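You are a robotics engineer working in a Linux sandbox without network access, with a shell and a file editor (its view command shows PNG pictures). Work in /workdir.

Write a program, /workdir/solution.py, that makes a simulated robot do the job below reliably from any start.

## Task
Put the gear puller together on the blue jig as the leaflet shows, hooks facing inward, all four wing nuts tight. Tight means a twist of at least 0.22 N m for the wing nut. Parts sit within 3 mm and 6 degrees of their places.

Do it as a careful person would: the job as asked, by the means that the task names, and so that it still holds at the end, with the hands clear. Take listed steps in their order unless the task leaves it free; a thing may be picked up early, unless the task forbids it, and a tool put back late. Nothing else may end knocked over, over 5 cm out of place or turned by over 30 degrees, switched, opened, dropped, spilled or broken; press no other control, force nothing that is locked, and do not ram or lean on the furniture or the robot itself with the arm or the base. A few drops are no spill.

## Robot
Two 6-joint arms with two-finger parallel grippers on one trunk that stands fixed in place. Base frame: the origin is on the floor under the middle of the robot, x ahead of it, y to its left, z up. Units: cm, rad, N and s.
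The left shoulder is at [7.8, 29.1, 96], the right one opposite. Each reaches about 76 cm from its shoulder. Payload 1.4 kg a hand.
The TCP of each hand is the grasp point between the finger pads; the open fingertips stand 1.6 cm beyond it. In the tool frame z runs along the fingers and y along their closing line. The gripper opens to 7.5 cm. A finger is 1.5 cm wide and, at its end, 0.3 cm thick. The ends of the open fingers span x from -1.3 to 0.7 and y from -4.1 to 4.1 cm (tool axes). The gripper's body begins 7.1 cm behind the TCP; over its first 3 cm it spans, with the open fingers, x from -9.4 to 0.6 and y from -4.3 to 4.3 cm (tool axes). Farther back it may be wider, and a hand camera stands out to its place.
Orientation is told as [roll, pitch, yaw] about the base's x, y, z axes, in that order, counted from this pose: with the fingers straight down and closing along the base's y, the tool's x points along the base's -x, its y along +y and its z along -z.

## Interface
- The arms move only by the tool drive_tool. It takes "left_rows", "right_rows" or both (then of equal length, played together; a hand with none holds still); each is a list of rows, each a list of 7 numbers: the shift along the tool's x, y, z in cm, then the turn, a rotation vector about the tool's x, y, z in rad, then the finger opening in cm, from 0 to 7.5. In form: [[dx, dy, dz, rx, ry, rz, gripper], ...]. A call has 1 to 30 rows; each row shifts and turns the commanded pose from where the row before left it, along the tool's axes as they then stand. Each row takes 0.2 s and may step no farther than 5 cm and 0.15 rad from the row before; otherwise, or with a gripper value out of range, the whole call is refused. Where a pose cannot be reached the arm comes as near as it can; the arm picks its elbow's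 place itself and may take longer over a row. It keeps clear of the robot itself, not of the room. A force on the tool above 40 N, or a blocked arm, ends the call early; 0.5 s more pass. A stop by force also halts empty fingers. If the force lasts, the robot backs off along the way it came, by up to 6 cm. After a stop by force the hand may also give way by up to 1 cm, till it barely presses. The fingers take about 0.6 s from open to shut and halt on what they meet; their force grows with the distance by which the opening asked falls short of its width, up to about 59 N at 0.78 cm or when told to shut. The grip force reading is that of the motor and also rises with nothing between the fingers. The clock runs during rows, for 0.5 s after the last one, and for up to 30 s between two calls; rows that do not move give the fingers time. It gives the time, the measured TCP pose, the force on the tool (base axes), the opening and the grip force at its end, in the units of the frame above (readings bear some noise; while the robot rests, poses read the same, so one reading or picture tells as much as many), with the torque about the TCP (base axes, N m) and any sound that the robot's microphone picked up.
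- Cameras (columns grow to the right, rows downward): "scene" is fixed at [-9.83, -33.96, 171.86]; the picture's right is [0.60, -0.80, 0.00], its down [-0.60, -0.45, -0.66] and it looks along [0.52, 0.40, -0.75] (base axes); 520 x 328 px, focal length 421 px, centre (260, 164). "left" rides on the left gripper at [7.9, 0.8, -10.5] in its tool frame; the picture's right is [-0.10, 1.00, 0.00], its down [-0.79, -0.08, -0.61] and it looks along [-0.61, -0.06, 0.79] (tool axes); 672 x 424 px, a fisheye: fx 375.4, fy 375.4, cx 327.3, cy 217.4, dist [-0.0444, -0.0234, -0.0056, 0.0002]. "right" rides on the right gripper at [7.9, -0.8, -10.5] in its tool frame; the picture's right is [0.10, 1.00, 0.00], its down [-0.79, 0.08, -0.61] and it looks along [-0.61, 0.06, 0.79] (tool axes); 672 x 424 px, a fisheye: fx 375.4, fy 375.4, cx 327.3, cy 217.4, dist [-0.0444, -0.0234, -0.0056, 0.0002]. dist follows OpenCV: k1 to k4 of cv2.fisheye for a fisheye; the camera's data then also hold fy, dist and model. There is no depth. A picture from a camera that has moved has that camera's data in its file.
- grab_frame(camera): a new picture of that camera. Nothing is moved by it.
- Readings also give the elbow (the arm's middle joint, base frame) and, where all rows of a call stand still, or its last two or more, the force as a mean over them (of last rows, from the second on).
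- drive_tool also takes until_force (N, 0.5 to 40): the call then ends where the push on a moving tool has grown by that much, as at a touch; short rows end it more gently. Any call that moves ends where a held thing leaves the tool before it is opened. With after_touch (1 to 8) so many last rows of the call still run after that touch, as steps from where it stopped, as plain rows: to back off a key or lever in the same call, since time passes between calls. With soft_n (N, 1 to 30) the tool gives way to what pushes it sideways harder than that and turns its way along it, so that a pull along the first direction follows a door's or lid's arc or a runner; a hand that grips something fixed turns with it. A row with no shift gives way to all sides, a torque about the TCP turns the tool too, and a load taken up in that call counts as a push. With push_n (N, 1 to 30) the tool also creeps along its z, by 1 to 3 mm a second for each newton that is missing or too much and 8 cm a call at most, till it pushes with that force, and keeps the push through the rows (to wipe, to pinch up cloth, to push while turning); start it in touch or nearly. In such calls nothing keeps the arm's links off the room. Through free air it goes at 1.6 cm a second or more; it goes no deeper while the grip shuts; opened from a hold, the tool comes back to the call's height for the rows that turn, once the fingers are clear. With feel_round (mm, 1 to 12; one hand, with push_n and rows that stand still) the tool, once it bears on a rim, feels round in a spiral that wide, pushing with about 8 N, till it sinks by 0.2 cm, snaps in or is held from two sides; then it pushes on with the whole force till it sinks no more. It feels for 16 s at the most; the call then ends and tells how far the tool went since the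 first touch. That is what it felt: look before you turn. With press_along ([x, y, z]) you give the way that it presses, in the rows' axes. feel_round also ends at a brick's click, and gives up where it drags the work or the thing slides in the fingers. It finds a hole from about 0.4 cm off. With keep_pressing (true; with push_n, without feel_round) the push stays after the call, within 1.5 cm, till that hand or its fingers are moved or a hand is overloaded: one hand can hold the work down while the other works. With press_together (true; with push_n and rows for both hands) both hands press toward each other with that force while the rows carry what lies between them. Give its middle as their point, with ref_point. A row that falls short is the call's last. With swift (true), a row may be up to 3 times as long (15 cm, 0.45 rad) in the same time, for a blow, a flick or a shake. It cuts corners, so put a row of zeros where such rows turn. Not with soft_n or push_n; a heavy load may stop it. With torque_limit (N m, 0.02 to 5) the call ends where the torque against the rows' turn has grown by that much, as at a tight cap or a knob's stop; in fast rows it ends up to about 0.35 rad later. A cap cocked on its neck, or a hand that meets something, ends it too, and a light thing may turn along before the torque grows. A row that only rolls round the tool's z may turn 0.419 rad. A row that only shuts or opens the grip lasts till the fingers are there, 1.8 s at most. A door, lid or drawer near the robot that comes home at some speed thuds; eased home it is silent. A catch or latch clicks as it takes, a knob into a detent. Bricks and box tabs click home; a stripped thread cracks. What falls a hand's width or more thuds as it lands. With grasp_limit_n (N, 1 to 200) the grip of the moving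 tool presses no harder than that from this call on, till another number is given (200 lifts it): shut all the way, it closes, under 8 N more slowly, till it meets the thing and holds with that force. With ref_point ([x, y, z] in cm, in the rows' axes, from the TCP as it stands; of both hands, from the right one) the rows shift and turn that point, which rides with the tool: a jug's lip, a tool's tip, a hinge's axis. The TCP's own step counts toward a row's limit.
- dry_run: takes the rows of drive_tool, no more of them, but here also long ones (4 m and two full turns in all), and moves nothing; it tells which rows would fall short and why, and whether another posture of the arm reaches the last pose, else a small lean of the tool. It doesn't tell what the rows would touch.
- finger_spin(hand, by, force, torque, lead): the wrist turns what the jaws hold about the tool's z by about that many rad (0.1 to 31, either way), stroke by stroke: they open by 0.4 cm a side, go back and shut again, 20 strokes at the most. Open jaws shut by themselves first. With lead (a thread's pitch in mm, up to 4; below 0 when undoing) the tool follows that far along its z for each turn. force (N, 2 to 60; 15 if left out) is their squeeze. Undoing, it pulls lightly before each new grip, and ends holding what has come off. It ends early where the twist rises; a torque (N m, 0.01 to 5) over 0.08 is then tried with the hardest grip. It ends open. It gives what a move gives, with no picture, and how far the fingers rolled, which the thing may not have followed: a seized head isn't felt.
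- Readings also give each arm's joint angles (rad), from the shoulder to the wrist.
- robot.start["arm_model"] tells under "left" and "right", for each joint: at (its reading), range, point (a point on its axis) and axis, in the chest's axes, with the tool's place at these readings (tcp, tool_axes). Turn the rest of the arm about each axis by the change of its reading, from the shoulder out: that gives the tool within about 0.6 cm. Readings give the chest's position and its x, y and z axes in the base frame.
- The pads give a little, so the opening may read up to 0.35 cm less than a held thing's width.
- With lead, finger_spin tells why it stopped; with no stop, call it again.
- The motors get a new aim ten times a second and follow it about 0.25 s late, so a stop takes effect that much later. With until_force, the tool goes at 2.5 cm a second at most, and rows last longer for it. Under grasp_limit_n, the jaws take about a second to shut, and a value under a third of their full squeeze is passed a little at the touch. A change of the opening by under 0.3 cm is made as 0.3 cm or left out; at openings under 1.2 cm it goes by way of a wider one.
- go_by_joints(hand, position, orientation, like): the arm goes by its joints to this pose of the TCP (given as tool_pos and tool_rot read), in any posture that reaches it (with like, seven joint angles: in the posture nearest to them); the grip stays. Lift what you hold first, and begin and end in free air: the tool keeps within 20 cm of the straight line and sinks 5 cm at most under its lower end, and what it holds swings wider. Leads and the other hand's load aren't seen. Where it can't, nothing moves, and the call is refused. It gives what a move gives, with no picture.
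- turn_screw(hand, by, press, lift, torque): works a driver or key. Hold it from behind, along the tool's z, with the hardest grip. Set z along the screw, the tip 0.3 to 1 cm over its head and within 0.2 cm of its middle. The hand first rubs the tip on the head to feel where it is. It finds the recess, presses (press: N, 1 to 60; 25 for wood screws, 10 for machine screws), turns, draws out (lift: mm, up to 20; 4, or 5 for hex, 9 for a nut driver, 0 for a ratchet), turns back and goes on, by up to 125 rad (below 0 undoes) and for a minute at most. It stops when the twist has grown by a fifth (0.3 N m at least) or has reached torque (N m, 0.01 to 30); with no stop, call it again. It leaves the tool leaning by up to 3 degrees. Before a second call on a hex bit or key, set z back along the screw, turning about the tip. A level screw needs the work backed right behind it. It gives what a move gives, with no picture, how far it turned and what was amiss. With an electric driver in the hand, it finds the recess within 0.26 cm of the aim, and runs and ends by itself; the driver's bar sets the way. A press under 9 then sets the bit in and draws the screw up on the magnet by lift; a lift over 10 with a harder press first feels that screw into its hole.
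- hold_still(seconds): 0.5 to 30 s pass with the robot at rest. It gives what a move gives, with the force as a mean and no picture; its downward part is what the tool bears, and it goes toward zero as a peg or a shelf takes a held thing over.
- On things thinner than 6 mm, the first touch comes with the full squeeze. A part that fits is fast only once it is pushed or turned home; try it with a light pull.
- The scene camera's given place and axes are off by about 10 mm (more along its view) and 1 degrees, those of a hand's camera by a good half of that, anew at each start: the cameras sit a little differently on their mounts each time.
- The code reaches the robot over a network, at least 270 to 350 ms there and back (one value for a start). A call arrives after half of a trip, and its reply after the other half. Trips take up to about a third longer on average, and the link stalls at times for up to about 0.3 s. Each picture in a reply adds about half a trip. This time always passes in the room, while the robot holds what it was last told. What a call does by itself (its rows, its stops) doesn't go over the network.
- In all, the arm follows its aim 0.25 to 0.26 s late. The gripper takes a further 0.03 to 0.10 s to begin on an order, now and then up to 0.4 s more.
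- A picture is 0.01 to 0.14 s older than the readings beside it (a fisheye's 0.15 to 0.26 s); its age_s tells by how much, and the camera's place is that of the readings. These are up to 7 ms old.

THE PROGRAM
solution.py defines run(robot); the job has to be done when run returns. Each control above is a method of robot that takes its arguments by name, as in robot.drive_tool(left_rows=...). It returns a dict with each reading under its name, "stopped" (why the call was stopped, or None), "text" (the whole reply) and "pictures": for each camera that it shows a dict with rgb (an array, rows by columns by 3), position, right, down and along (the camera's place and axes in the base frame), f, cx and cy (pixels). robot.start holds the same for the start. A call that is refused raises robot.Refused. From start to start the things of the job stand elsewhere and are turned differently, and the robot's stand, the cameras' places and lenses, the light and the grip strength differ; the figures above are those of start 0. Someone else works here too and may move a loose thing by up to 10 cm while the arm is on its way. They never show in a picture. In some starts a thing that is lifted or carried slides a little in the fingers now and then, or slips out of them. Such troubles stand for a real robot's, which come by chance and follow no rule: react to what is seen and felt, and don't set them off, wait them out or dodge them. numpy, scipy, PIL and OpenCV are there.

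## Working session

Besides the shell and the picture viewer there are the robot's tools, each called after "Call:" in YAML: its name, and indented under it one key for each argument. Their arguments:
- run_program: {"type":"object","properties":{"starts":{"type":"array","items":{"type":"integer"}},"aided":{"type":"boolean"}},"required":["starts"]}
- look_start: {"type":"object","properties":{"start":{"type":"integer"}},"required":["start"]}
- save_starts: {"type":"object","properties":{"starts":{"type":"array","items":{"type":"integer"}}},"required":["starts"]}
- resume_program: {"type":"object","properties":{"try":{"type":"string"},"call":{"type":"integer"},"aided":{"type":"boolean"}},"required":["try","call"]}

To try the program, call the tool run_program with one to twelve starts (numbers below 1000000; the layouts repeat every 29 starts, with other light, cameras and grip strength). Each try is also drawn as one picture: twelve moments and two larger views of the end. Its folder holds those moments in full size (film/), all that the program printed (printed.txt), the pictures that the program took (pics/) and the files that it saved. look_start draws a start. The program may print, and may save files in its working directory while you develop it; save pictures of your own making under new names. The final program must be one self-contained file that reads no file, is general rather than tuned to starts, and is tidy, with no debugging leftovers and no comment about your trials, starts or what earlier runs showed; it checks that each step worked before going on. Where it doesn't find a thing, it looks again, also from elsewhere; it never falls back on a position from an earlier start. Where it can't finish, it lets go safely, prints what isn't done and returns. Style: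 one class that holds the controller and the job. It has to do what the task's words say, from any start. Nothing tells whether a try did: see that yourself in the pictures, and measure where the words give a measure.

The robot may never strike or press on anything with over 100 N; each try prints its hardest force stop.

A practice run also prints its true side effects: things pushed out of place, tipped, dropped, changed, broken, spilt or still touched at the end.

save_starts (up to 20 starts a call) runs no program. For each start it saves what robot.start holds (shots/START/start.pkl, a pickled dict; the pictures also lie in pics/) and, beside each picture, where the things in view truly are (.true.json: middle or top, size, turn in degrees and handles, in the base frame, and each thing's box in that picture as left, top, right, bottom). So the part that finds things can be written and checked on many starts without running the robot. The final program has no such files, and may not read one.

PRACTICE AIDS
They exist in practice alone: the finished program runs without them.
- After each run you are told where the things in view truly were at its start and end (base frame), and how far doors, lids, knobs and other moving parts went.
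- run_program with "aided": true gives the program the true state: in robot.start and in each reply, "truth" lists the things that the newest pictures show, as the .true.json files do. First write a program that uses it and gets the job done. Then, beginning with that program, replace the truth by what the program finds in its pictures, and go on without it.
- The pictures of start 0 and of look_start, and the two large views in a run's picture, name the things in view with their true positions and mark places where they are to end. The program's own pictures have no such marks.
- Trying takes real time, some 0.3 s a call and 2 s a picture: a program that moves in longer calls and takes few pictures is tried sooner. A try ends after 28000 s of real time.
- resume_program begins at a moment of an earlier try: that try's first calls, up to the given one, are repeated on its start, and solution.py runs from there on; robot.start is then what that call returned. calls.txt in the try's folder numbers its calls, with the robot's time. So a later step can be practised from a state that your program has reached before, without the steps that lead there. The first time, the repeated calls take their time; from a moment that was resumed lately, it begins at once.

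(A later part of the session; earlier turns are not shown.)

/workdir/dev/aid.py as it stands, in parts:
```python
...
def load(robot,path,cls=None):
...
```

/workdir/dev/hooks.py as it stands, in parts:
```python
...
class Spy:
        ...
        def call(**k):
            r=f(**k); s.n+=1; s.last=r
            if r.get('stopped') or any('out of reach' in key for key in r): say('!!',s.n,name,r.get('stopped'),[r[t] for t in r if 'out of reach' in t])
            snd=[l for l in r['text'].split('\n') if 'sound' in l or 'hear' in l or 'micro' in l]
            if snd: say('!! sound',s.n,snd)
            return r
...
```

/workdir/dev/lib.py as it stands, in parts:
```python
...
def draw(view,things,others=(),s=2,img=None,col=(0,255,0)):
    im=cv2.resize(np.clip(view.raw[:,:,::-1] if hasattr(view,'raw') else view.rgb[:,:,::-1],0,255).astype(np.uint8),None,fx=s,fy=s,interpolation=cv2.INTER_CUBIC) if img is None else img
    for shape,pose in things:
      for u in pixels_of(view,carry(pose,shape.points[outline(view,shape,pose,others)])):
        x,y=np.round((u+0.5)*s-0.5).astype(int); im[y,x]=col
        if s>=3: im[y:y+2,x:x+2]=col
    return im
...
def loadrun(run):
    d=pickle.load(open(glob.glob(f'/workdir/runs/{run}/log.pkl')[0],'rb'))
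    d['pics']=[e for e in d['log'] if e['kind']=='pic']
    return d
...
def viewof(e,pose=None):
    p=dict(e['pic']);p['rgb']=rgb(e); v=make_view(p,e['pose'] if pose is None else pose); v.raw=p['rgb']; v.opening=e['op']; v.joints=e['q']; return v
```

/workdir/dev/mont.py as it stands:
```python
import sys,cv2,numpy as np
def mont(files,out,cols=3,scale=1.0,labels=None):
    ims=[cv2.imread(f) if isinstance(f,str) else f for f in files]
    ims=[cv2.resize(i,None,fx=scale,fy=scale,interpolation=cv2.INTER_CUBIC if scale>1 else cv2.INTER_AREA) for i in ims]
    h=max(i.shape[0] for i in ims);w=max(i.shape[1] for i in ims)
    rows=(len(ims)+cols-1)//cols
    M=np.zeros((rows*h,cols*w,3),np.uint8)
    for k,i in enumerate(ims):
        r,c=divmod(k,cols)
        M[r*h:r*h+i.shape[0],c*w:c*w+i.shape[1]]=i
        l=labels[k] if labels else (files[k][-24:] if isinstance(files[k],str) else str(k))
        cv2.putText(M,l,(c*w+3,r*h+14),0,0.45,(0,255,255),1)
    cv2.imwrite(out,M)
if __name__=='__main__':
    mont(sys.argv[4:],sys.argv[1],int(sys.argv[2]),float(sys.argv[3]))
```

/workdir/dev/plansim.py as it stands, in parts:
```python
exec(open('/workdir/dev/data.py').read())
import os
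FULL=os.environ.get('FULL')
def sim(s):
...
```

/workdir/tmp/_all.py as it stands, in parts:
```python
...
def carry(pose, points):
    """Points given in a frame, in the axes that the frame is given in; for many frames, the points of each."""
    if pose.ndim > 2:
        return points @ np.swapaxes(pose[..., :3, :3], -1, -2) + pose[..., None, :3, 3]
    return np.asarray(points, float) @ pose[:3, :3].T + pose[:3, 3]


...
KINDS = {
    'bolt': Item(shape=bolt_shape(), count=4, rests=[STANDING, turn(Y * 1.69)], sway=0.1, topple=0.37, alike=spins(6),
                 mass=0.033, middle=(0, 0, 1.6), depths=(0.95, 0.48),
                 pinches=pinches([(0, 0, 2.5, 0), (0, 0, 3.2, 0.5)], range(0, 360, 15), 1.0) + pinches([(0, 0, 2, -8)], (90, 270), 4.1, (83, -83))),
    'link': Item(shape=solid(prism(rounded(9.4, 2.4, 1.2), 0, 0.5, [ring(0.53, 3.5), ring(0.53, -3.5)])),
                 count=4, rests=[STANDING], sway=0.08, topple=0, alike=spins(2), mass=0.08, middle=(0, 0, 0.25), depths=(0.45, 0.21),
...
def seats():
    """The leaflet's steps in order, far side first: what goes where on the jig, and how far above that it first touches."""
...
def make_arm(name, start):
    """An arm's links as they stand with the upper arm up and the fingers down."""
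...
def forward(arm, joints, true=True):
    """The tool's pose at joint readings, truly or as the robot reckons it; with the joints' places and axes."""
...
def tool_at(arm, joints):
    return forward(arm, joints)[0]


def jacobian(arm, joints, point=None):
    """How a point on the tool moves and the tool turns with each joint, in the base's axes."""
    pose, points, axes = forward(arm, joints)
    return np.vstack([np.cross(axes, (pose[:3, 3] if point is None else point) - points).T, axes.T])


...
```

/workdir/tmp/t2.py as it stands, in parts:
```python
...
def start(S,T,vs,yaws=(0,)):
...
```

```bash
cd /workdir; cat > dev/fric2.py <<'E'
exec(open('/workdir/dev/lib.py').read())
st=pickle.load(open('/workdir/shots/0/start.pkl','rb')); A={n:make_arm(n,st) for n in ('left','right')}
def data(run,until=10**9):
    d=loadrun(run); R=[]
    txt=open(f'/workdir/runs/{run}/log.txt').read().split('\n')
    stop=min([int(l.split()[1]) for l in txt if l.startswith('!! ') and 'drive_tool' in l]+[until])
    contact={int(l.split()[0]) for l in txt if l[:1].isdigit() and l.split()[1] in('tap','shaken','sunk','twisted','wobble','proof')}
    for e in d['log']:
        if e['kind']=='move' and e['n']<stop and e['n'] not in contact:
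            a=A[e['h']]; T,P,ax=forward(a,e['q']); c=carry(T,(-3,0,-10))
            rad=lambda p:np.hypot(*(p-a.foot)[:2])
            R.append(dict(h=e['h'],n=e['n'],q=e['q'],dq=(e['q']-e['q0'])*1e3,lag=(e['aim']-e['q'])*1e3,J=jacobian(a,e['q'],c)[2],re=rad(P[2]),rw=rad(P[3]),op=e['op']))
    return R
if __name__=='__main__':
  for run in sys.argv[1:]:
    R=data(run)
    for h in ('left','right'):
        r=[x for x in R if x['h']==h and x['op']>2.6]; out=f'{run[4:]} {h[0]} {len(r)}'
        if len(r)<30: continue
        dq=np.array([x['dq'] for x in r]); lag=np.array([x['lag'] for x in r]); J=np.array([x['J'] for x in r])
        for k in range(6):
            out+=f'\n   j{k} '
            for lo,hi in ((3,10),(10,30),(30,150),(150,9999)):
                for s in (1,-1):
                    m=(dq[:,k]*s>lo)&(dq[:,k]*s<=hi)
                    out+=f'{np.median(lag[m,k]):4.0f}~{np.std(lag[m,k]):2.0f}({m.sum():2d}) ' if m.sum()>1 else ' '*12
                out+='|'
        print(out)
E
python3 dev/fric2.py 027_start22 027_start8 027_start13
```

```text
start22 l 49
   j0               -2~ 4( 2) |  10~ 0( 2)             |   6~ 1( 5)   -5~ 0( 3) |   3~ 3(12)   -3~ 3(13) |
   j1                         |                        |  16~ 6(10)  -25~17( 4) |  25~ 4(13)  -22~ 5(12) |
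   j2   -4~17( 3)  -14~ 4( 2) |  -8~ 3( 2)             |  15~ 2( 4)  -22~ 3( 3) |  19~ 2(12)  -22~ 9(15) |
   j3                1~ 5( 3) |             -29~ 8( 2) |  12~ 5( 4)  -20~ 8(14) |  16~ 5(10)  -23~ 2( 8) |
   j4    8~ 4( 4)  -22~ 7( 4) |  12~14( 4)  -15~ 5( 2) |  16~ 5( 2)  -14~16( 3) |  23~ 3( 5)  -23~ 3( 7) |
   j5    6~13( 2)    4~11( 4) |  17~13( 5)  -16~16( 6) |  -8~ 9( 2)  -13~ 1( 2) |  20~ 4( 7)  -20~ 2( 8) |
start22 r 177
   j0   11~ 5(19)    0~ 4(16) |   9~ 1( 6)   -8~ 1( 3) |   6~ 3(15)   -7~ 2( 4) |   7~ 5(12)   -5~ 3(24) |
   j1   25~ 9( 6)  -39~25(15) |  27~ 1( 3)  -38~ 4( 9) |  15~ 4(31)  -26~ 8(11) |  22~ 5(14)  -30~ 7(21) |
   j2   30~10( 3)    6~14(11) |  19~ 8(17)  -17~ 5(10) |  19~ 7(21)  -15~ 8(11) |  20~ 5(23)  -20~ 8(15) |
   j3   -5~12( 5)  -23~13( 7) |  25~ 6(14)  -20~ 5( 6) |  18~ 5(22)  -23~ 6(40) |  25~ 4( 7)  -21~ 4(21) |
   j4    1~10(15)  -16~ 9(10) |  22~ 4( 8)  -22~ 4(17) |  22~ 3( 6)  -21~ 3( 4) |  25~ 2( 7)   -8~11(19) |
   j5   -1~12(23)  -11~10(16) |  13~13( 7)  -13~ 3(17) |  14~ 1( 5)  -11~ 1( 4) |  18~ 3(14)  -11~ 6(22) |
start8 l 225
   j0   -1~ 3( 4)   -6~ 3( 7) |              -8~ 1( 3) |   7~ 3( 4)   -8~ 2(50) |   6~ 4(52)   -8~ 3(66) |
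   j1              -37~12( 4) |             -33~ 1( 3) |  23~ 3(26)  -33~19(20) |  24~ 5(68)  -34~ 6(74) |
   j2   -3~ 2( 2)  -17~ 9( 5) |             -17~ 2( 8) |  18~ 6(12)  -19~ 5(33) |  16~ 5(64)  -19~ 8(72) |
   j3   21~ 1( 3)    5~10( 9) |  24~ 4( 7)  -24~ 4( 9) |  25~ 4(13)  -27~ 5(16) |  24~ 5(78)  -25~ 4(72) |
   j4    4~10(20)   -7~ 7(10) |  16~ 6(10)  -16~ 8(13) |  17~ 1( 4)  -16~ 1( 3) |  20~ 4(49)  -20~ 3(90) |
   j5    1~10(21)  -10~10(13) |  11~10( 4)  -17~ 2( 9) |  17~ 3( 6)  -18~ 2( 9) |  23~ 4(48)  -23~ 3(90) |
start8 r 128
   j0    4~ 3( 5)   -4~ 4( 5) |              -7~ 1( 4) |   8~ 2(16)   -6~ 2(15) |   5~ 4(41)   -4~ 3(28) |
   j1                         |                        |  30~ 7(38)  -33~ 9(15) |  30~ 6(29)  -28~ 8(23) |
   j2   -0~ 4( 2)   -3~ 2( 4) |             -25~ 5( 3) |  14~ 7( 7)  -21~ 5(20) |  11~ 7(33)  -26~ 8(41) |
   j3   19~ 8( 4)  -21~14( 3) |  19~ 2( 8)  -20~ 4( 7) |  22~ 5(10)  -18~ 5(17) |  26~ 5(33)  -21~ 7(35) |
   j4    8~10(11)    0~11(11) |  23~ 7(15)  -21~ 9(13) |             -23~ 2( 4) |  23~ 3(32)  -24~ 2(26) |
   j5    0~ 5(10)   -4~ 6(10) |  11~ 8( 8)  -11~ 5( 8) |  15~ 3(10)  -14~ 2( 6) |  17~ 3(30)  -16~ 3(24) |
start13 l 33
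   j0                         |                        |   8~ 2( 5)             |   3~ 5(12)   -7~ 7(12) |
   j1    7~ 4( 2)             |                        |  20~ 1( 2)  -35~10( 3) |  24~ 5(13)  -25~ 7(13) |
   j2                         |                        |                        |  13~ 6(15)  -21~ 7(13) |
   j3                         |                        |  23~ 6( 5)  -20~ 2( 4) |  25~ 5( 9)  -24~ 6(11) |
   j4    1~ 3( 5)   -1~ 3( 4) |  12~ 4( 4)   -5~ 8( 3) |  16~ 4( 2)  -14~ 3( 5) |  23~ 2( 4)  -25~ 1( 3) |
   j5               -5~13( 3) |   6~14( 2)   14~16( 5) | -15~17( 3)             |  17~ 5( 7)  -24~ 6( 8) |
start13 r 98
   j0    4~ 5( 7)   -0~ 4(10) |   5~ 2( 5)             |   3~ 2(10)   -7~ 3( 4) |   2~ 6(12)   -5~ 6(19) |
   j1   32~18( 3)             |  29~ 8( 2)  -17~15( 2) |  25~ 4(19)  -24~27( 4) |  24~ 7(15)  -27~14(21) |
   j2    2~11( 2)  -10~ 9( 3) |  12~10( 7)  -22~16( 5) |  14~19( 6)  -12~11( 3) |  19~ 8(18)  -20~ 9(16) |
   j3   22~16( 5)  -23~12( 4) |  15~ 4( 7)  -23~ 4( 8) |  15~ 5( 6)  -27~10(23) |  15~ 8(13)  -30~13(14) |
   j4   10~ 7( 9)  -15~ 9( 9) |  16~ 8(14)  -16~11(15) |  14~ 3( 4)  -13~ 3( 3) |  20~ 8(11)  -21~ 2( 9) |
   j5   16~ 9( 9)   -3~ 6( 6) |  14~ 2( 7)   -7~ 7( 8) |             -11~ 2( 2) |  17~ 6(14)  -16~ 5(13) |
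```

```bash
cd /workdir; cat > tmp/t.py <<'E'
exec(open('/workdir/dev/fric2.py').read().replace("__main__","x"))
import sys
for run,h in (('027_start22','right'),('027_start8','left'),('027_start13','right')):
    R=[x for x in data(run) if x['h']==h]
    print(run)
    ns=np.array([x['n'] for x in R]); dq=np.array([x['dq'] for x in R]); lag=np.array([x['lag'] for x in R])
    off=lag-np.sign(dq)*[7,28,19,22,20,15]
    for a in range(0,ns.max(),40):
        m=(ns>=a)&(ns<a+40)
        if m.sum()>3: print(' ',a,[int(np.median(off[m&(abs(dq[:,k])>8),k])) if (m&(abs(dq[:,k])>8)).any() else None for k in range(6)])
E
python3 tmp/t.py
```

```text
027_start22
  0 [0, -6, -7, 1, 3, 2]
  40 [1, 0, -2, 0, -4, -1]
  80 [0, 0, 0, -1, 0, -1]
  120 [3, -11, 5, -2, 1, 0]
  160 [2, -11, 2, 0, 0, 4]
  200 [2, -11, 4, -2, 0, 0]
  240 [3, -9, 0, -1, 0, 1]
  280 [3, -6, -2, 2, 1, 3]
  320 [0, -12, 4, -4, 2, 0]
  360 [1, -9, 2, 0, 1, 0]
  400 [1, -7, 1, 0, 2, 1]
  440 [0, -6, 4, -3, 2, 5]
  480 [0, -10, 0, 0, 7, 4]
  520 [-3, -4, 1, 6, 11, 5]
027_start8
  0 [0, -1, 1, 0, 0, -1]
  40 [2, -4, 3, -4, 15, 0]
  80 [-1, -9, -2, -2, 0, 0]
  120 [1, -8, -3, -1, 0, 0]
  320 [0, -4, 0, -2, 0, -4]
  360 [0, -5, 2, -2, 2, -2]
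  400 [0, -3, 1, 0, -1, -2]
  440 [0, -3, -2, 1, 2, -1]
  480 [0, -6, 1, 0, 0, -3]
  520 [-1, -4, -1, 2, -3, -8]
  560 [-2, -7, 0, 1, 0, -4]
  600 [0, -7, 0, 0, 0, -4]
  640 [-1, -4, -4, 3, 0, -7]
  680 [-2, -3, -7, 0, -1, -5]
  720 [-2, -1, -4, 0, -1, -5]
027_start13
  0 [0, -2, -1, -1, 3, -2]
  40 [-1, -1, -4, -1, -2, 3]
  80 [1, 0, -6, -1, 4, -1]
  120 [-2, -3, -1, -2, 0, 2]
  160 [2, 1, -2, -6, -1, -2]
  200 [-3, 0, -10, 3, -2, 4]
  240 [-1, 0, 0, -4, 0, 0]
  280 [-4, -2, -1, -2, -1, 0]
  320 [-4, -3, 2, -2, 0, 2]
```

```bash
cd /workdir; awk '/seat 11/,0' runs/027_start13/log.txt | cut -c1-170 | grep -v -E 'jig|review|identify.*\[\]$|shut|reach' | head -70; grep -E '===' runs/027_start13/log.txt | cut -c1-100 | head -24; head -12 runs/027_start13/calls.txt | cut -c1-200; grep -B1 -A1 go_by runs/027_start22/calls.txt | cut -c1-100 | head -20
```

```text
######## seat 11 washer t 1225.9 cpu 96
649 === move washer washer right True 2.18 [32.6, -22.8, 75.6] 19.97 2.20 1225.90
651 refit washer 0.71 [ -0.1   0.5   0.0 | -0.1  -0.0  -0.1]
659 held washer 0.71 [  0.3   1.3   1.3 | -0.1  -1.0   1.0] 2.11
662 held washer 0.73 [  0.1   0.1  -0.3 |  0.5   0.1  -0.1] 2.11
665 aimed [ -1.9   3.1  13.8 | -0.0  -0.1   0.4]
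666 tap [ -0.5  -0.9   4.0 | -1.3  -0.1   0.0]
667 sunk [ -0.7  -0.2   3.8 | -1.2  -0.2   0.1]
670 confirm washer 0.60 [ -0.1  -0.0   4.5 |  0.1  -0.0   0.0]
670 !! trouble a washer is not on its seat
678 slot washer 0.00
678 identify [48.4 28.2] ['washer t0 m0.19 r0.07', 'washer t0 m0.30 r0.12']
678 identify [44.4 37.8] ['washer t0 m0.20 r0.08', 'washer t0 m0.29 r0.13']
678 identify [53.2 37.4] ['washer t0 m0.24 r0.09', 'washer t0 m0.37 r0.19']
678 identify [29.6  9. ] ['washer* t51 m0.37 r0.15', 'washer* t52 m0.27 r0.09']
678 identify [44.8 15. ] ['washer* t34 m0.22 r0.08', 'washer* t36 m0.27 r0.09']
678 identify [46. 15.] ['washer* t37 m0.24 r0.08', 'washer* t37 m0.23 r0.09']
678 identify [43.6 15. ] ['washer* t35 m0.21 r0.08', 'washer* t37 m0.23 r0.09']
678 identify [49.6 16.2] ['washer* t35 m0.27 r0.10', 'washer* t34 m0.33 r0.12']
678 identify [51.2 22.6] ['washer* t25 m0.38 r0.16', 'washer* t26 m0.34 r0.15']
678 identify [34.8 16.2] ['washer* t36 m0.42 r0.12', 'washer* t37 m0.25 r0.23']
678 identify [47.2 22.6] ['washer* t26 m0.40 r0.16', 'washer* t27 m0.39 r0.16']
678 identify [52.8 22.6] ['washer* t22 m0.37 r0.14', 'washer* t24 m0.39 r0.14']
678 === move washer washer right True 2.22 [32.7, -28.6, 75.6] 19.97 2.20 1272.60
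680 refit washer 0.71 [ -0.8   0.6  -0.0 | -0.0   0.0   0.0]
690 held washer 0.72 [  0.3   1.2   1.0 | -0.4  -0.0   0.1] 2.11
693 held washer 0.69 [  0.1   0.2   0.1 | -1.5   0.4  -0.3] 2.11
696 aimed [  1.4   2.0  16.6 | -0.9   0.5  -0.1]
697 tap [ -2.4   2.0   8.6 | -1.7   1.2   0.2]
698 shaken [  0.3   1.1   6.8 | -1.8   1.0   0.9]
699 sunk [ -0.6   1.4   4.9 | -2.0   1.2   0.9]
702 confirm washer 0.46 [ -0.4   0.0   6.2 | -0.1  -0.2   0.0]
702 !! trouble a washer is not on its seat
710 slot washer 0.00
710 slot washer 0.00
710 identify [30.   7.8] ['washer* t44 m0.26 r0.11', 'washer* t45 m0.18 r0.06']
710 identify [44.8 37.8] ['washer t0 m0.18 r0.09', 'washer t0 m0.27 r0.12']
710 identify [48.4 28.2] ['washer t0 m0.24 r0.09', 'washer t0 m0.14 r0.10']
710 identify [41.6 22.6] ['washer* t23 m0.31 r0.15', 'washer* t27 m0.29 r0.20']
710 identify [34.  16.2] ['washer* t34 m0.41 r0.12', 'washer* t36 m0.25 r0.23']
710 identify [44.8 15. ] ['washer* t36 m0.25 r0.08', 'washer* t35 m0.23 r0.08']
710 identify [43.6 15. ] ['washer* t34 m0.25 r0.08', 'washer* t34 m0.23 r0.08']
710 identify [49.6 16.2] ['washer* t33 m0.29 r0.10', 'washer* t33 m0.27 r0.13']
710 identify [34.4 15. ] ['washer* t37 m0.43 r0.14', 'washer* t37 m0.25 r0.23']
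710 identify [50.8 22.6] ['washer* t24 m0.37 r0.15', 'washer* t27 m0.41 r0.17']
710 identify [52.4 22.6] ['washer* t22 m0.36 r0.14', 'washer* t24 m0.37 r0.14']
710 identify [44.8 23. ] ['washer* t27 m0.37 r0.16', 'washer* t28 m0.33 r0.15']
710 identify [52.  14.6] ['washer* t36 m0.24 r0.09', 'washer* t38 m0.25 r0.10']
710 === move washer washer right True 2.20 [32.9, -34.4, 75.6] 20.04 2.20 1328.30
712 refit washer 0.73 [ -0.9  -0.9   0.0 | -0.0   0.0   0.4]
721 held washer 0.68 [ -0.1  -0.3   0.3 |  2.3   1.2   0.8] 2.11
724 held washer 0.69 [ -0.3  -0.3  -0.1 | -0.6  -0.7  -0.8] 2.11
725 aimed [  1.1   0.3  16.7 |  0.3  -0.0   0.3]
726 tap [ -0.3  -0.8   8.8 | -0.1   0.6   0.1]
727 shaken [ -1.9   1.6   8.8 | -0.2   0.5   0.7]
728 tap [  0.4  -0.4   8.3 | -0.5   0.2   0.1]
729 shaken [ -0.9   1.6   8.2 | -0.9  -0.1   0.8]
730 tap [ -1.3  -3.2   8.6 | -1.4   0.0   0.0]
731 shaken [ -2.7  -0.9   7.4 | -1.7  -0.1   0.6]
732 sunk [ -2.2  -1.5   5.8 | -1.5   0.0   0.4]
735 confirm washer 0.56 [  0.2   0.0   1.8 | -0.2   0.2   0.0]
STATE s12 735
######## seat 12 washer t 1380.0 cpu 108
735 === move washer washer right True 2.26 [33.1, -40.2, 75.6] 20.04 2.20 1380.00
737 refit washer 0.69 [ -0.7  -0.9   0.0 | -0.1  -0.0  -0.2]
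745 held washer 0.65 [ -0.1  -0.3   0.3 |  1.9   0.7   0.5] 2.11
748 held washer 0.78 [ -0.2  -0.2  -0.5 | -3.6   0.3   0.1] 2.11
751 aimed [ -1.5   2.2  16.9 |  0.2  -0.3   0.1]
752 tap [ -1.9   1.8   7.6 | -0.8  -0.6   0.5]
753 sunk [ -0.9   0.6   5.3 | -0.9  -0.4   0.1]
96 === move bolt yoke right False 6.26 [41.8, 14.5, 76.8] 20.25 1.31 170.50
123 === move bolt nut right False 4.68 [34.0, -14.2, 74.7] -7.41 1.88 250.30
144 === move bolt bolt right True 0.27 [41.4, -49.6, 74.0] 14.94 1.00 294.60
168 === move bolt bolt right True 0.38 [32.8, -49.2, 73.9] 19.99 1.00 338.40
194 === move bolt bolt right True 0.01 [36.4, -54.7, 74.0] 5.08 1.00 390.00
250 === move bolt bolt right False 10.38 [39.4, -44.9, 74.9] -5.13 1.00 502.40
273 === move bolt bolt right False 9.31 [45.3, -48.9, 74.9] 45.00 1.00 544.00
294 === move bolt bolt right True 0.00 [39.8, -35.8, 74.9] 4.97 1.00 588.20
333 === move link link right False 5.71 [48.4, -28.2, 75.6] 10.23 2.40 657.50
357 === move link link left True 0.88 [21.7, 15.4, 74.1] 10.10 2.40 704.60
417 === move link link left True 1.32 [21.7, 15.5, 74.1] 4.90 2.40 805.70
444 === move link link right True 0.00 [48.3, -22.4, 75.6] 5.47 2.40 858.50
468 === move yoke yoke right True 0.58 [61.9, -49.5, 75.9] 20.65 1.31 900.40
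493 === move jaw jaw left True 1.14 [37.7, 40.9, 75.5] 25.09 1.75 946.30
522 === move jaw jaw left True 0.19 [29.0, 41.2, 75.8] 4.10 1.75 1001.70
553 === move link link right False 6.44 [48.7, -39.9, 75.6] 10.26 2.40 1058.90
580 === move link link left False 6.00 [23.9, 15.6, 74.0] -4.84 2.40 1114.60
601 === move link link left True 1.43 [36.3, 29.9, 74.9] 9.80 2.40 1150.30
627 === move link link right True 1.40 [48.6, -34.0, 75.6] 10.27 2.40 1188.90
649 === move washer washer right True 2.18 [32.6, -22.8, 75.6] 19.97 2.20 1225.90
678 === move washer washer right True 2.22 [32.7, -28.6, 75.6] 19.97 2.20 1272.60
710 === move washer washer right True 2.20 [32.9, -34.4, 75.6] 20.04 2.20 1328.30
735 === move washer washer right True 2.26 [33.1, -40.2, 75.6] 20.04 2.20 1380.00
1 1.0 s go_by_joints
2 4.8 s drive_tool
3 5.9 s go_by_joints
4 8.6 s drive_tool
5 12.1 s drive_tool
6 12.4 s grab_frame
7 14.7 s drive_tool
8 15.0 s grab_frame
9 18.1 s drive_tool
10 21.6 s drive_tool
11 21.9 s grab_frame
12 24.3 s drive_tool
1 1.0 s go_by_joints
2 5.0 s drive_tool
3 6.1 s go_by_joints
4 8.9 s drive_tool
--
559 1163.7 s drive_tool
560 1164.8 s go_by_joints
561 1166.8 s drive_tool
--
566 1179.0 s drive_tool
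567 1180.1 s go_by_joints
568 1181.8 s drive_tool
--
576 1205.3 s drive_tool
577 1206.4 s go_by_joints
578 1207.9 s drive_tool
--
584 1220.2 s drive_tool
585 1221.3 s go_by_joints
586 1222.9 s drive_tool
```

```bash
cd /workdir; cat > dev/pic.py <<'E'
"""pic.py RUN call[,call..] [w] [scale] [overlay] : crops round the fingertips"""
exec(open('/workdir/dev/lib.py').read())
w=int(sys.argv[2]) if len(sys.argv)>2 else 160; sc=int(sys.argv[3]) if len(sys.argv)>3 else 3; ov=len(sys.argv)>4
ims=[];tags=[];D={}
for spec in sys.argv[1].split(','):
    if ':' in spec: run,spec=spec.split(':')
    if run not in D: D[run]=loadrun(run)
    e=min(D[run]['pics'],key=lambda e:abs(e['n']-int(spec))); v=viewof(e)
    v.raw=(255*(v.raw/255)**0.7).astype(np.uint8)
    A=make_arm(e['h'],pickle.load(open('/workdir/shots/0/start.pkl','rb'))); A.error=e['error']; T=tool_at(A,e['q'])
    th=[(KINDS[k].shape,p if g is None else T@g) for k,p,g,s in e['parts']]
    im=draw(v,th if ov else [],th,sc)
    x=int(np.clip(345-w/2,0,672-w)); h=min(424,w*4//5); y=int(np.clip(215-h/2,0,424-h))
    ims.append(cv2.rotate(im[y*sc:(y+h)*sc,x*sc:(x+w)*sc],cv2.ROTATE_180)[:,:,::-1]); tags.append(f"{run} #{e['n']} {e.get('tag','')}")
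mont(ims,'/workdir/tmp/a.png',max(1,1400//(w*sc)),1,tags)
E
cat dev/mont.py; python3 dev/pic.py 027_start13:651,670,702,027_start22:387,402,421 220 2
```

```text
import sys,cv2,numpy as np
def mont(files,out,cols=3,scale=1.0,labels=None):
    ims=[cv2.imread(f) if isinstance(f,str) else f for f in files]
    ims=[cv2.resize(i,None,fx=scale,fy=scale,interpolation=cv2.INTER_CUBIC if scale>1 else cv2.INTER_AREA) for i in ims]
    h=max(i.shape[0] for i in ims);w=max(i.shape[1] for i in ims)
    rows=(len(ims)+cols-1)//cols
    M=np.zeros((rows*h,cols*w,3),np.uint8)
    for k,i in enumerate(ims):
        r,c=divmod(k,cols)
        M[r*h:r*h+i.shape[0],c*w:c*w+i.shape[1]]=i
        l=labels[k] if labels else (files[k][-24:] if isinstance(files[k],str) else str(k))
        cv2.putText(M,l,(c*w+3,r*h+14),0,0.45,(0,255,255),1)
    cv2.imwrite(out,M)
if __name__=='__main__':
    mont(sys.argv[4:],sys.argv[1],int(sys.argv[2]),float(sys.argv[3]))
```

View /workdir/tmp/a.png

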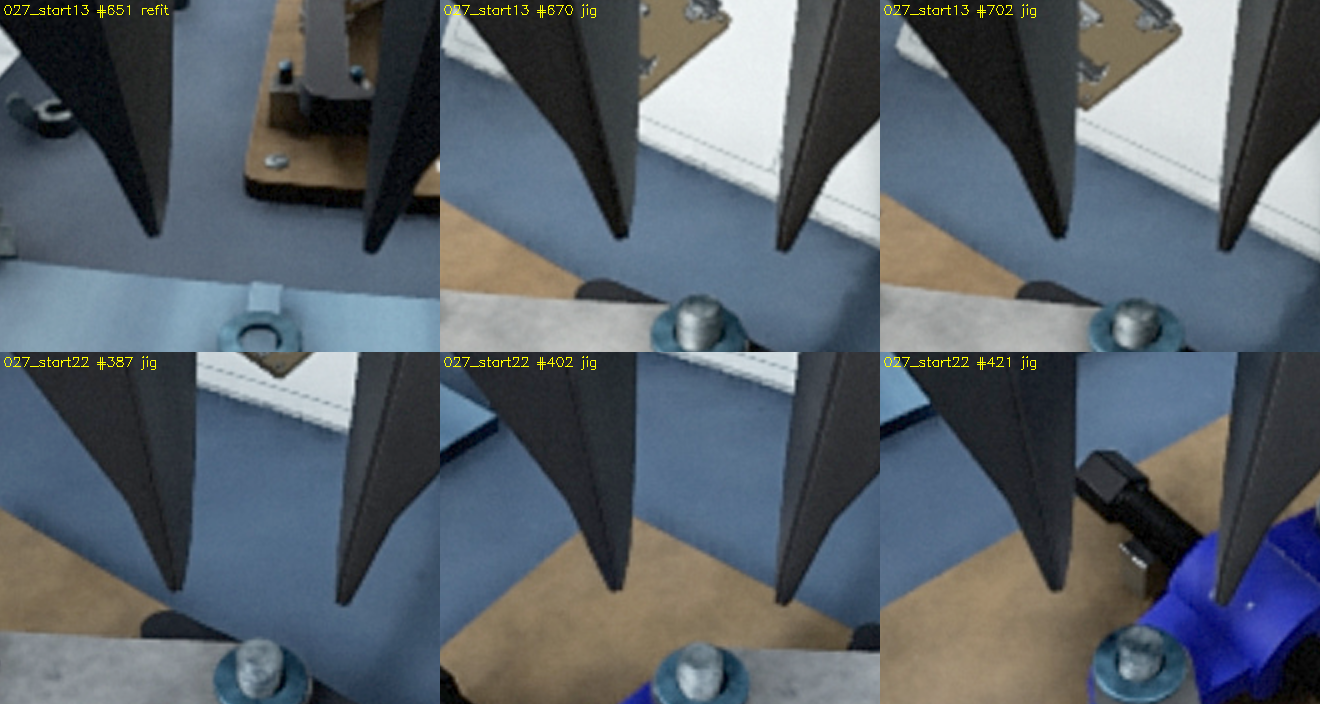

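```bash
cd /workdir; python3 - <<'E'
p='dev/pic.py'; s=open(p).read()
s=s.replace("cv2.ROTATE_180)[:,:,::-1]); tags","cv2.ROTATE_180)); tags").replace("int(np.clip(215-h/2,0,424-h))","int(np.clip(int(os.environ.get('CY',215))-h/2,0,424-h))").replace("w=int(sys","import os\nw=int(sys",1)
s=s.replace("im=draw(v,th if ov else [],th,sc)","im=draw(v,(th if sys.argv[4]=='all' else [(KINDS[t.kind].shape,e['jig']@t.pose) for t in seats() if t.kind in sys.argv[4].split(',')]) if ov else [],th if ov and sys.argv[4]=='all' else [],sc)")
open(p,'w').write(s)
E
tail -12 runs/027_start13/log.txt | cut -c1-150; grep -A3 '^753' runs/027_start13/log.txt | cut -c1-150|head -5; CY=150 python3 dev/pic.py 027_start13:670,702,735,757,027_start22:387,402,421,440 86 4 washer
```

```text
743 shut 2.20 2.11 11.10
745 held washer 0.65 [ -0.1  -0.3   0.3 |  1.9   0.7   0.5] 2.11
748 held washer 0.78 [ -0.2  -0.2  -0.5 | -3.6   0.3   0.1] 2.11
748 jig None None
751 aimed [ -1.5   2.2  16.9 |  0.2  -0.3   0.1]
752 tap [ -1.9   1.8   7.6 | -0.8  -0.6   0.5]
753 sunk [ -0.9   0.6   5.3 | -0.9  -0.4   0.1]
756 jig 0.77 [  0.7   1.3   0.8]
756 confirm washer 0.51 [  0.1   0.0   2.3 | -0.0   0.0  -0.0]
STATE s13 756
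######## seat 13 washer t 1418.1 cpu 109
END 1424.8 cpu 110.377645297
753 sunk [ -0.9   0.6   5.3 | -0.9  -0.4   0.1]
756 jig 0.77 [  0.7   1.3   0.8]
756 confirm washer 0.51 [  0.1   0.0   2.3 | -0.0   0.0  -0.0]
STATE s13 756
```

View /workdir/tmp/a.png

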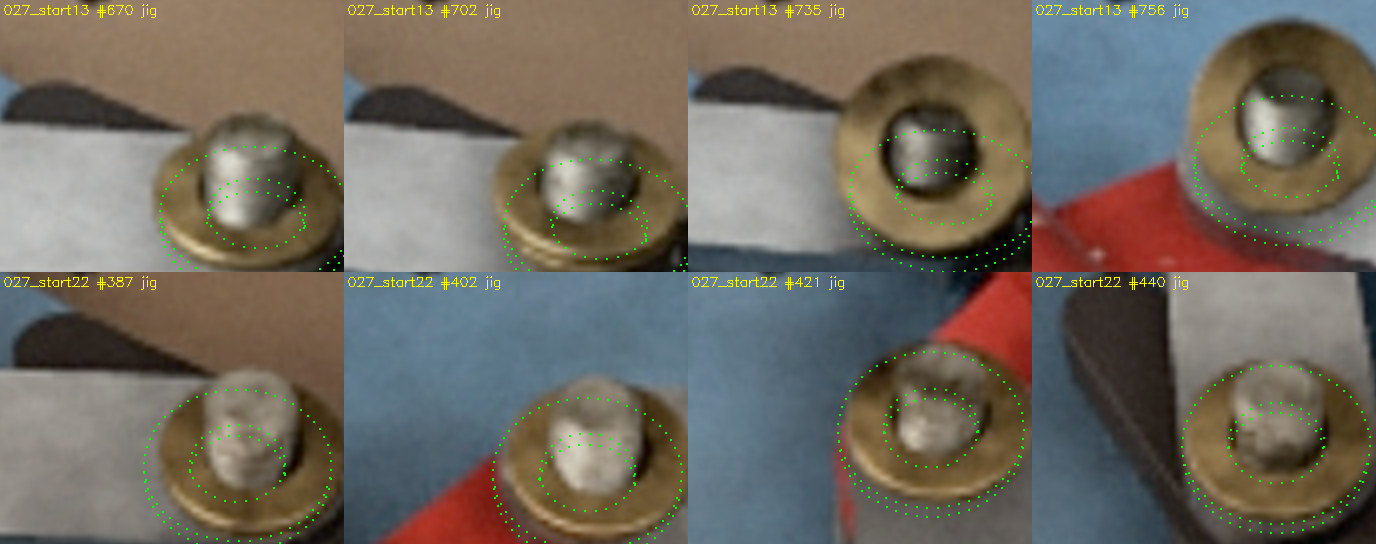

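```bash
cd /workdir; ls; ls src dev; wc -l src/*; cat dev/build.sh
```

```text
__pycache__
dev
pics
runs
shots
solution.py
src
src_ctx3
start0
tmp
dev:
aid.py
ba.py
ba2.py
base.py
build.sh
cal.py
data.py
det.py
e1.py
e10.py
e11.py
e2.py
e3.py
e4.py
e5.py
e6.py
e7.py
e8.py
e9.py
fake.py
fitshape.py
fric.py
fric2.py
full.py
geo.py
hooks.py
jigfit.py
kin.py
lib.py
mont.py
moves.py
offcal.py
pic.py
plansim.py
show.py
steps.py
truths.py
zoom.py

src:
a_geom.py
b_shapes.py
c_arm.py
d_ctl.py
e_cal.py
e_see.py
e_sur.py
f_plan.py
g_job.py
h_place.py
i_nut.py
j_main.py
z_run.py
   400 src/a_geom.py
   200 src/b_shapes.py
   100 src/c_arm.py
   236 src/d_ctl.py
   114 src/e_cal.py
   180 src/e_see.py
    78 src/e_sur.py
   159 src/f_plan.py
    64 src/g_job.py
   134 src/h_place.py
   108 src/i_nut.py
    60 src/j_main.py
     4 src/z_run.py
  1837 total
#!/bin/bash
# usage: build.sh [experiment.py]
cd /workdir
if [ -n "$1" ]; then cat src/[a-y]_*.py dev/hooks.py dev/aid.py $1 > solution.py; else cat src/*.py > solution.py; fi
python3 -m py_compile solution.py && wc -l solution.py
```

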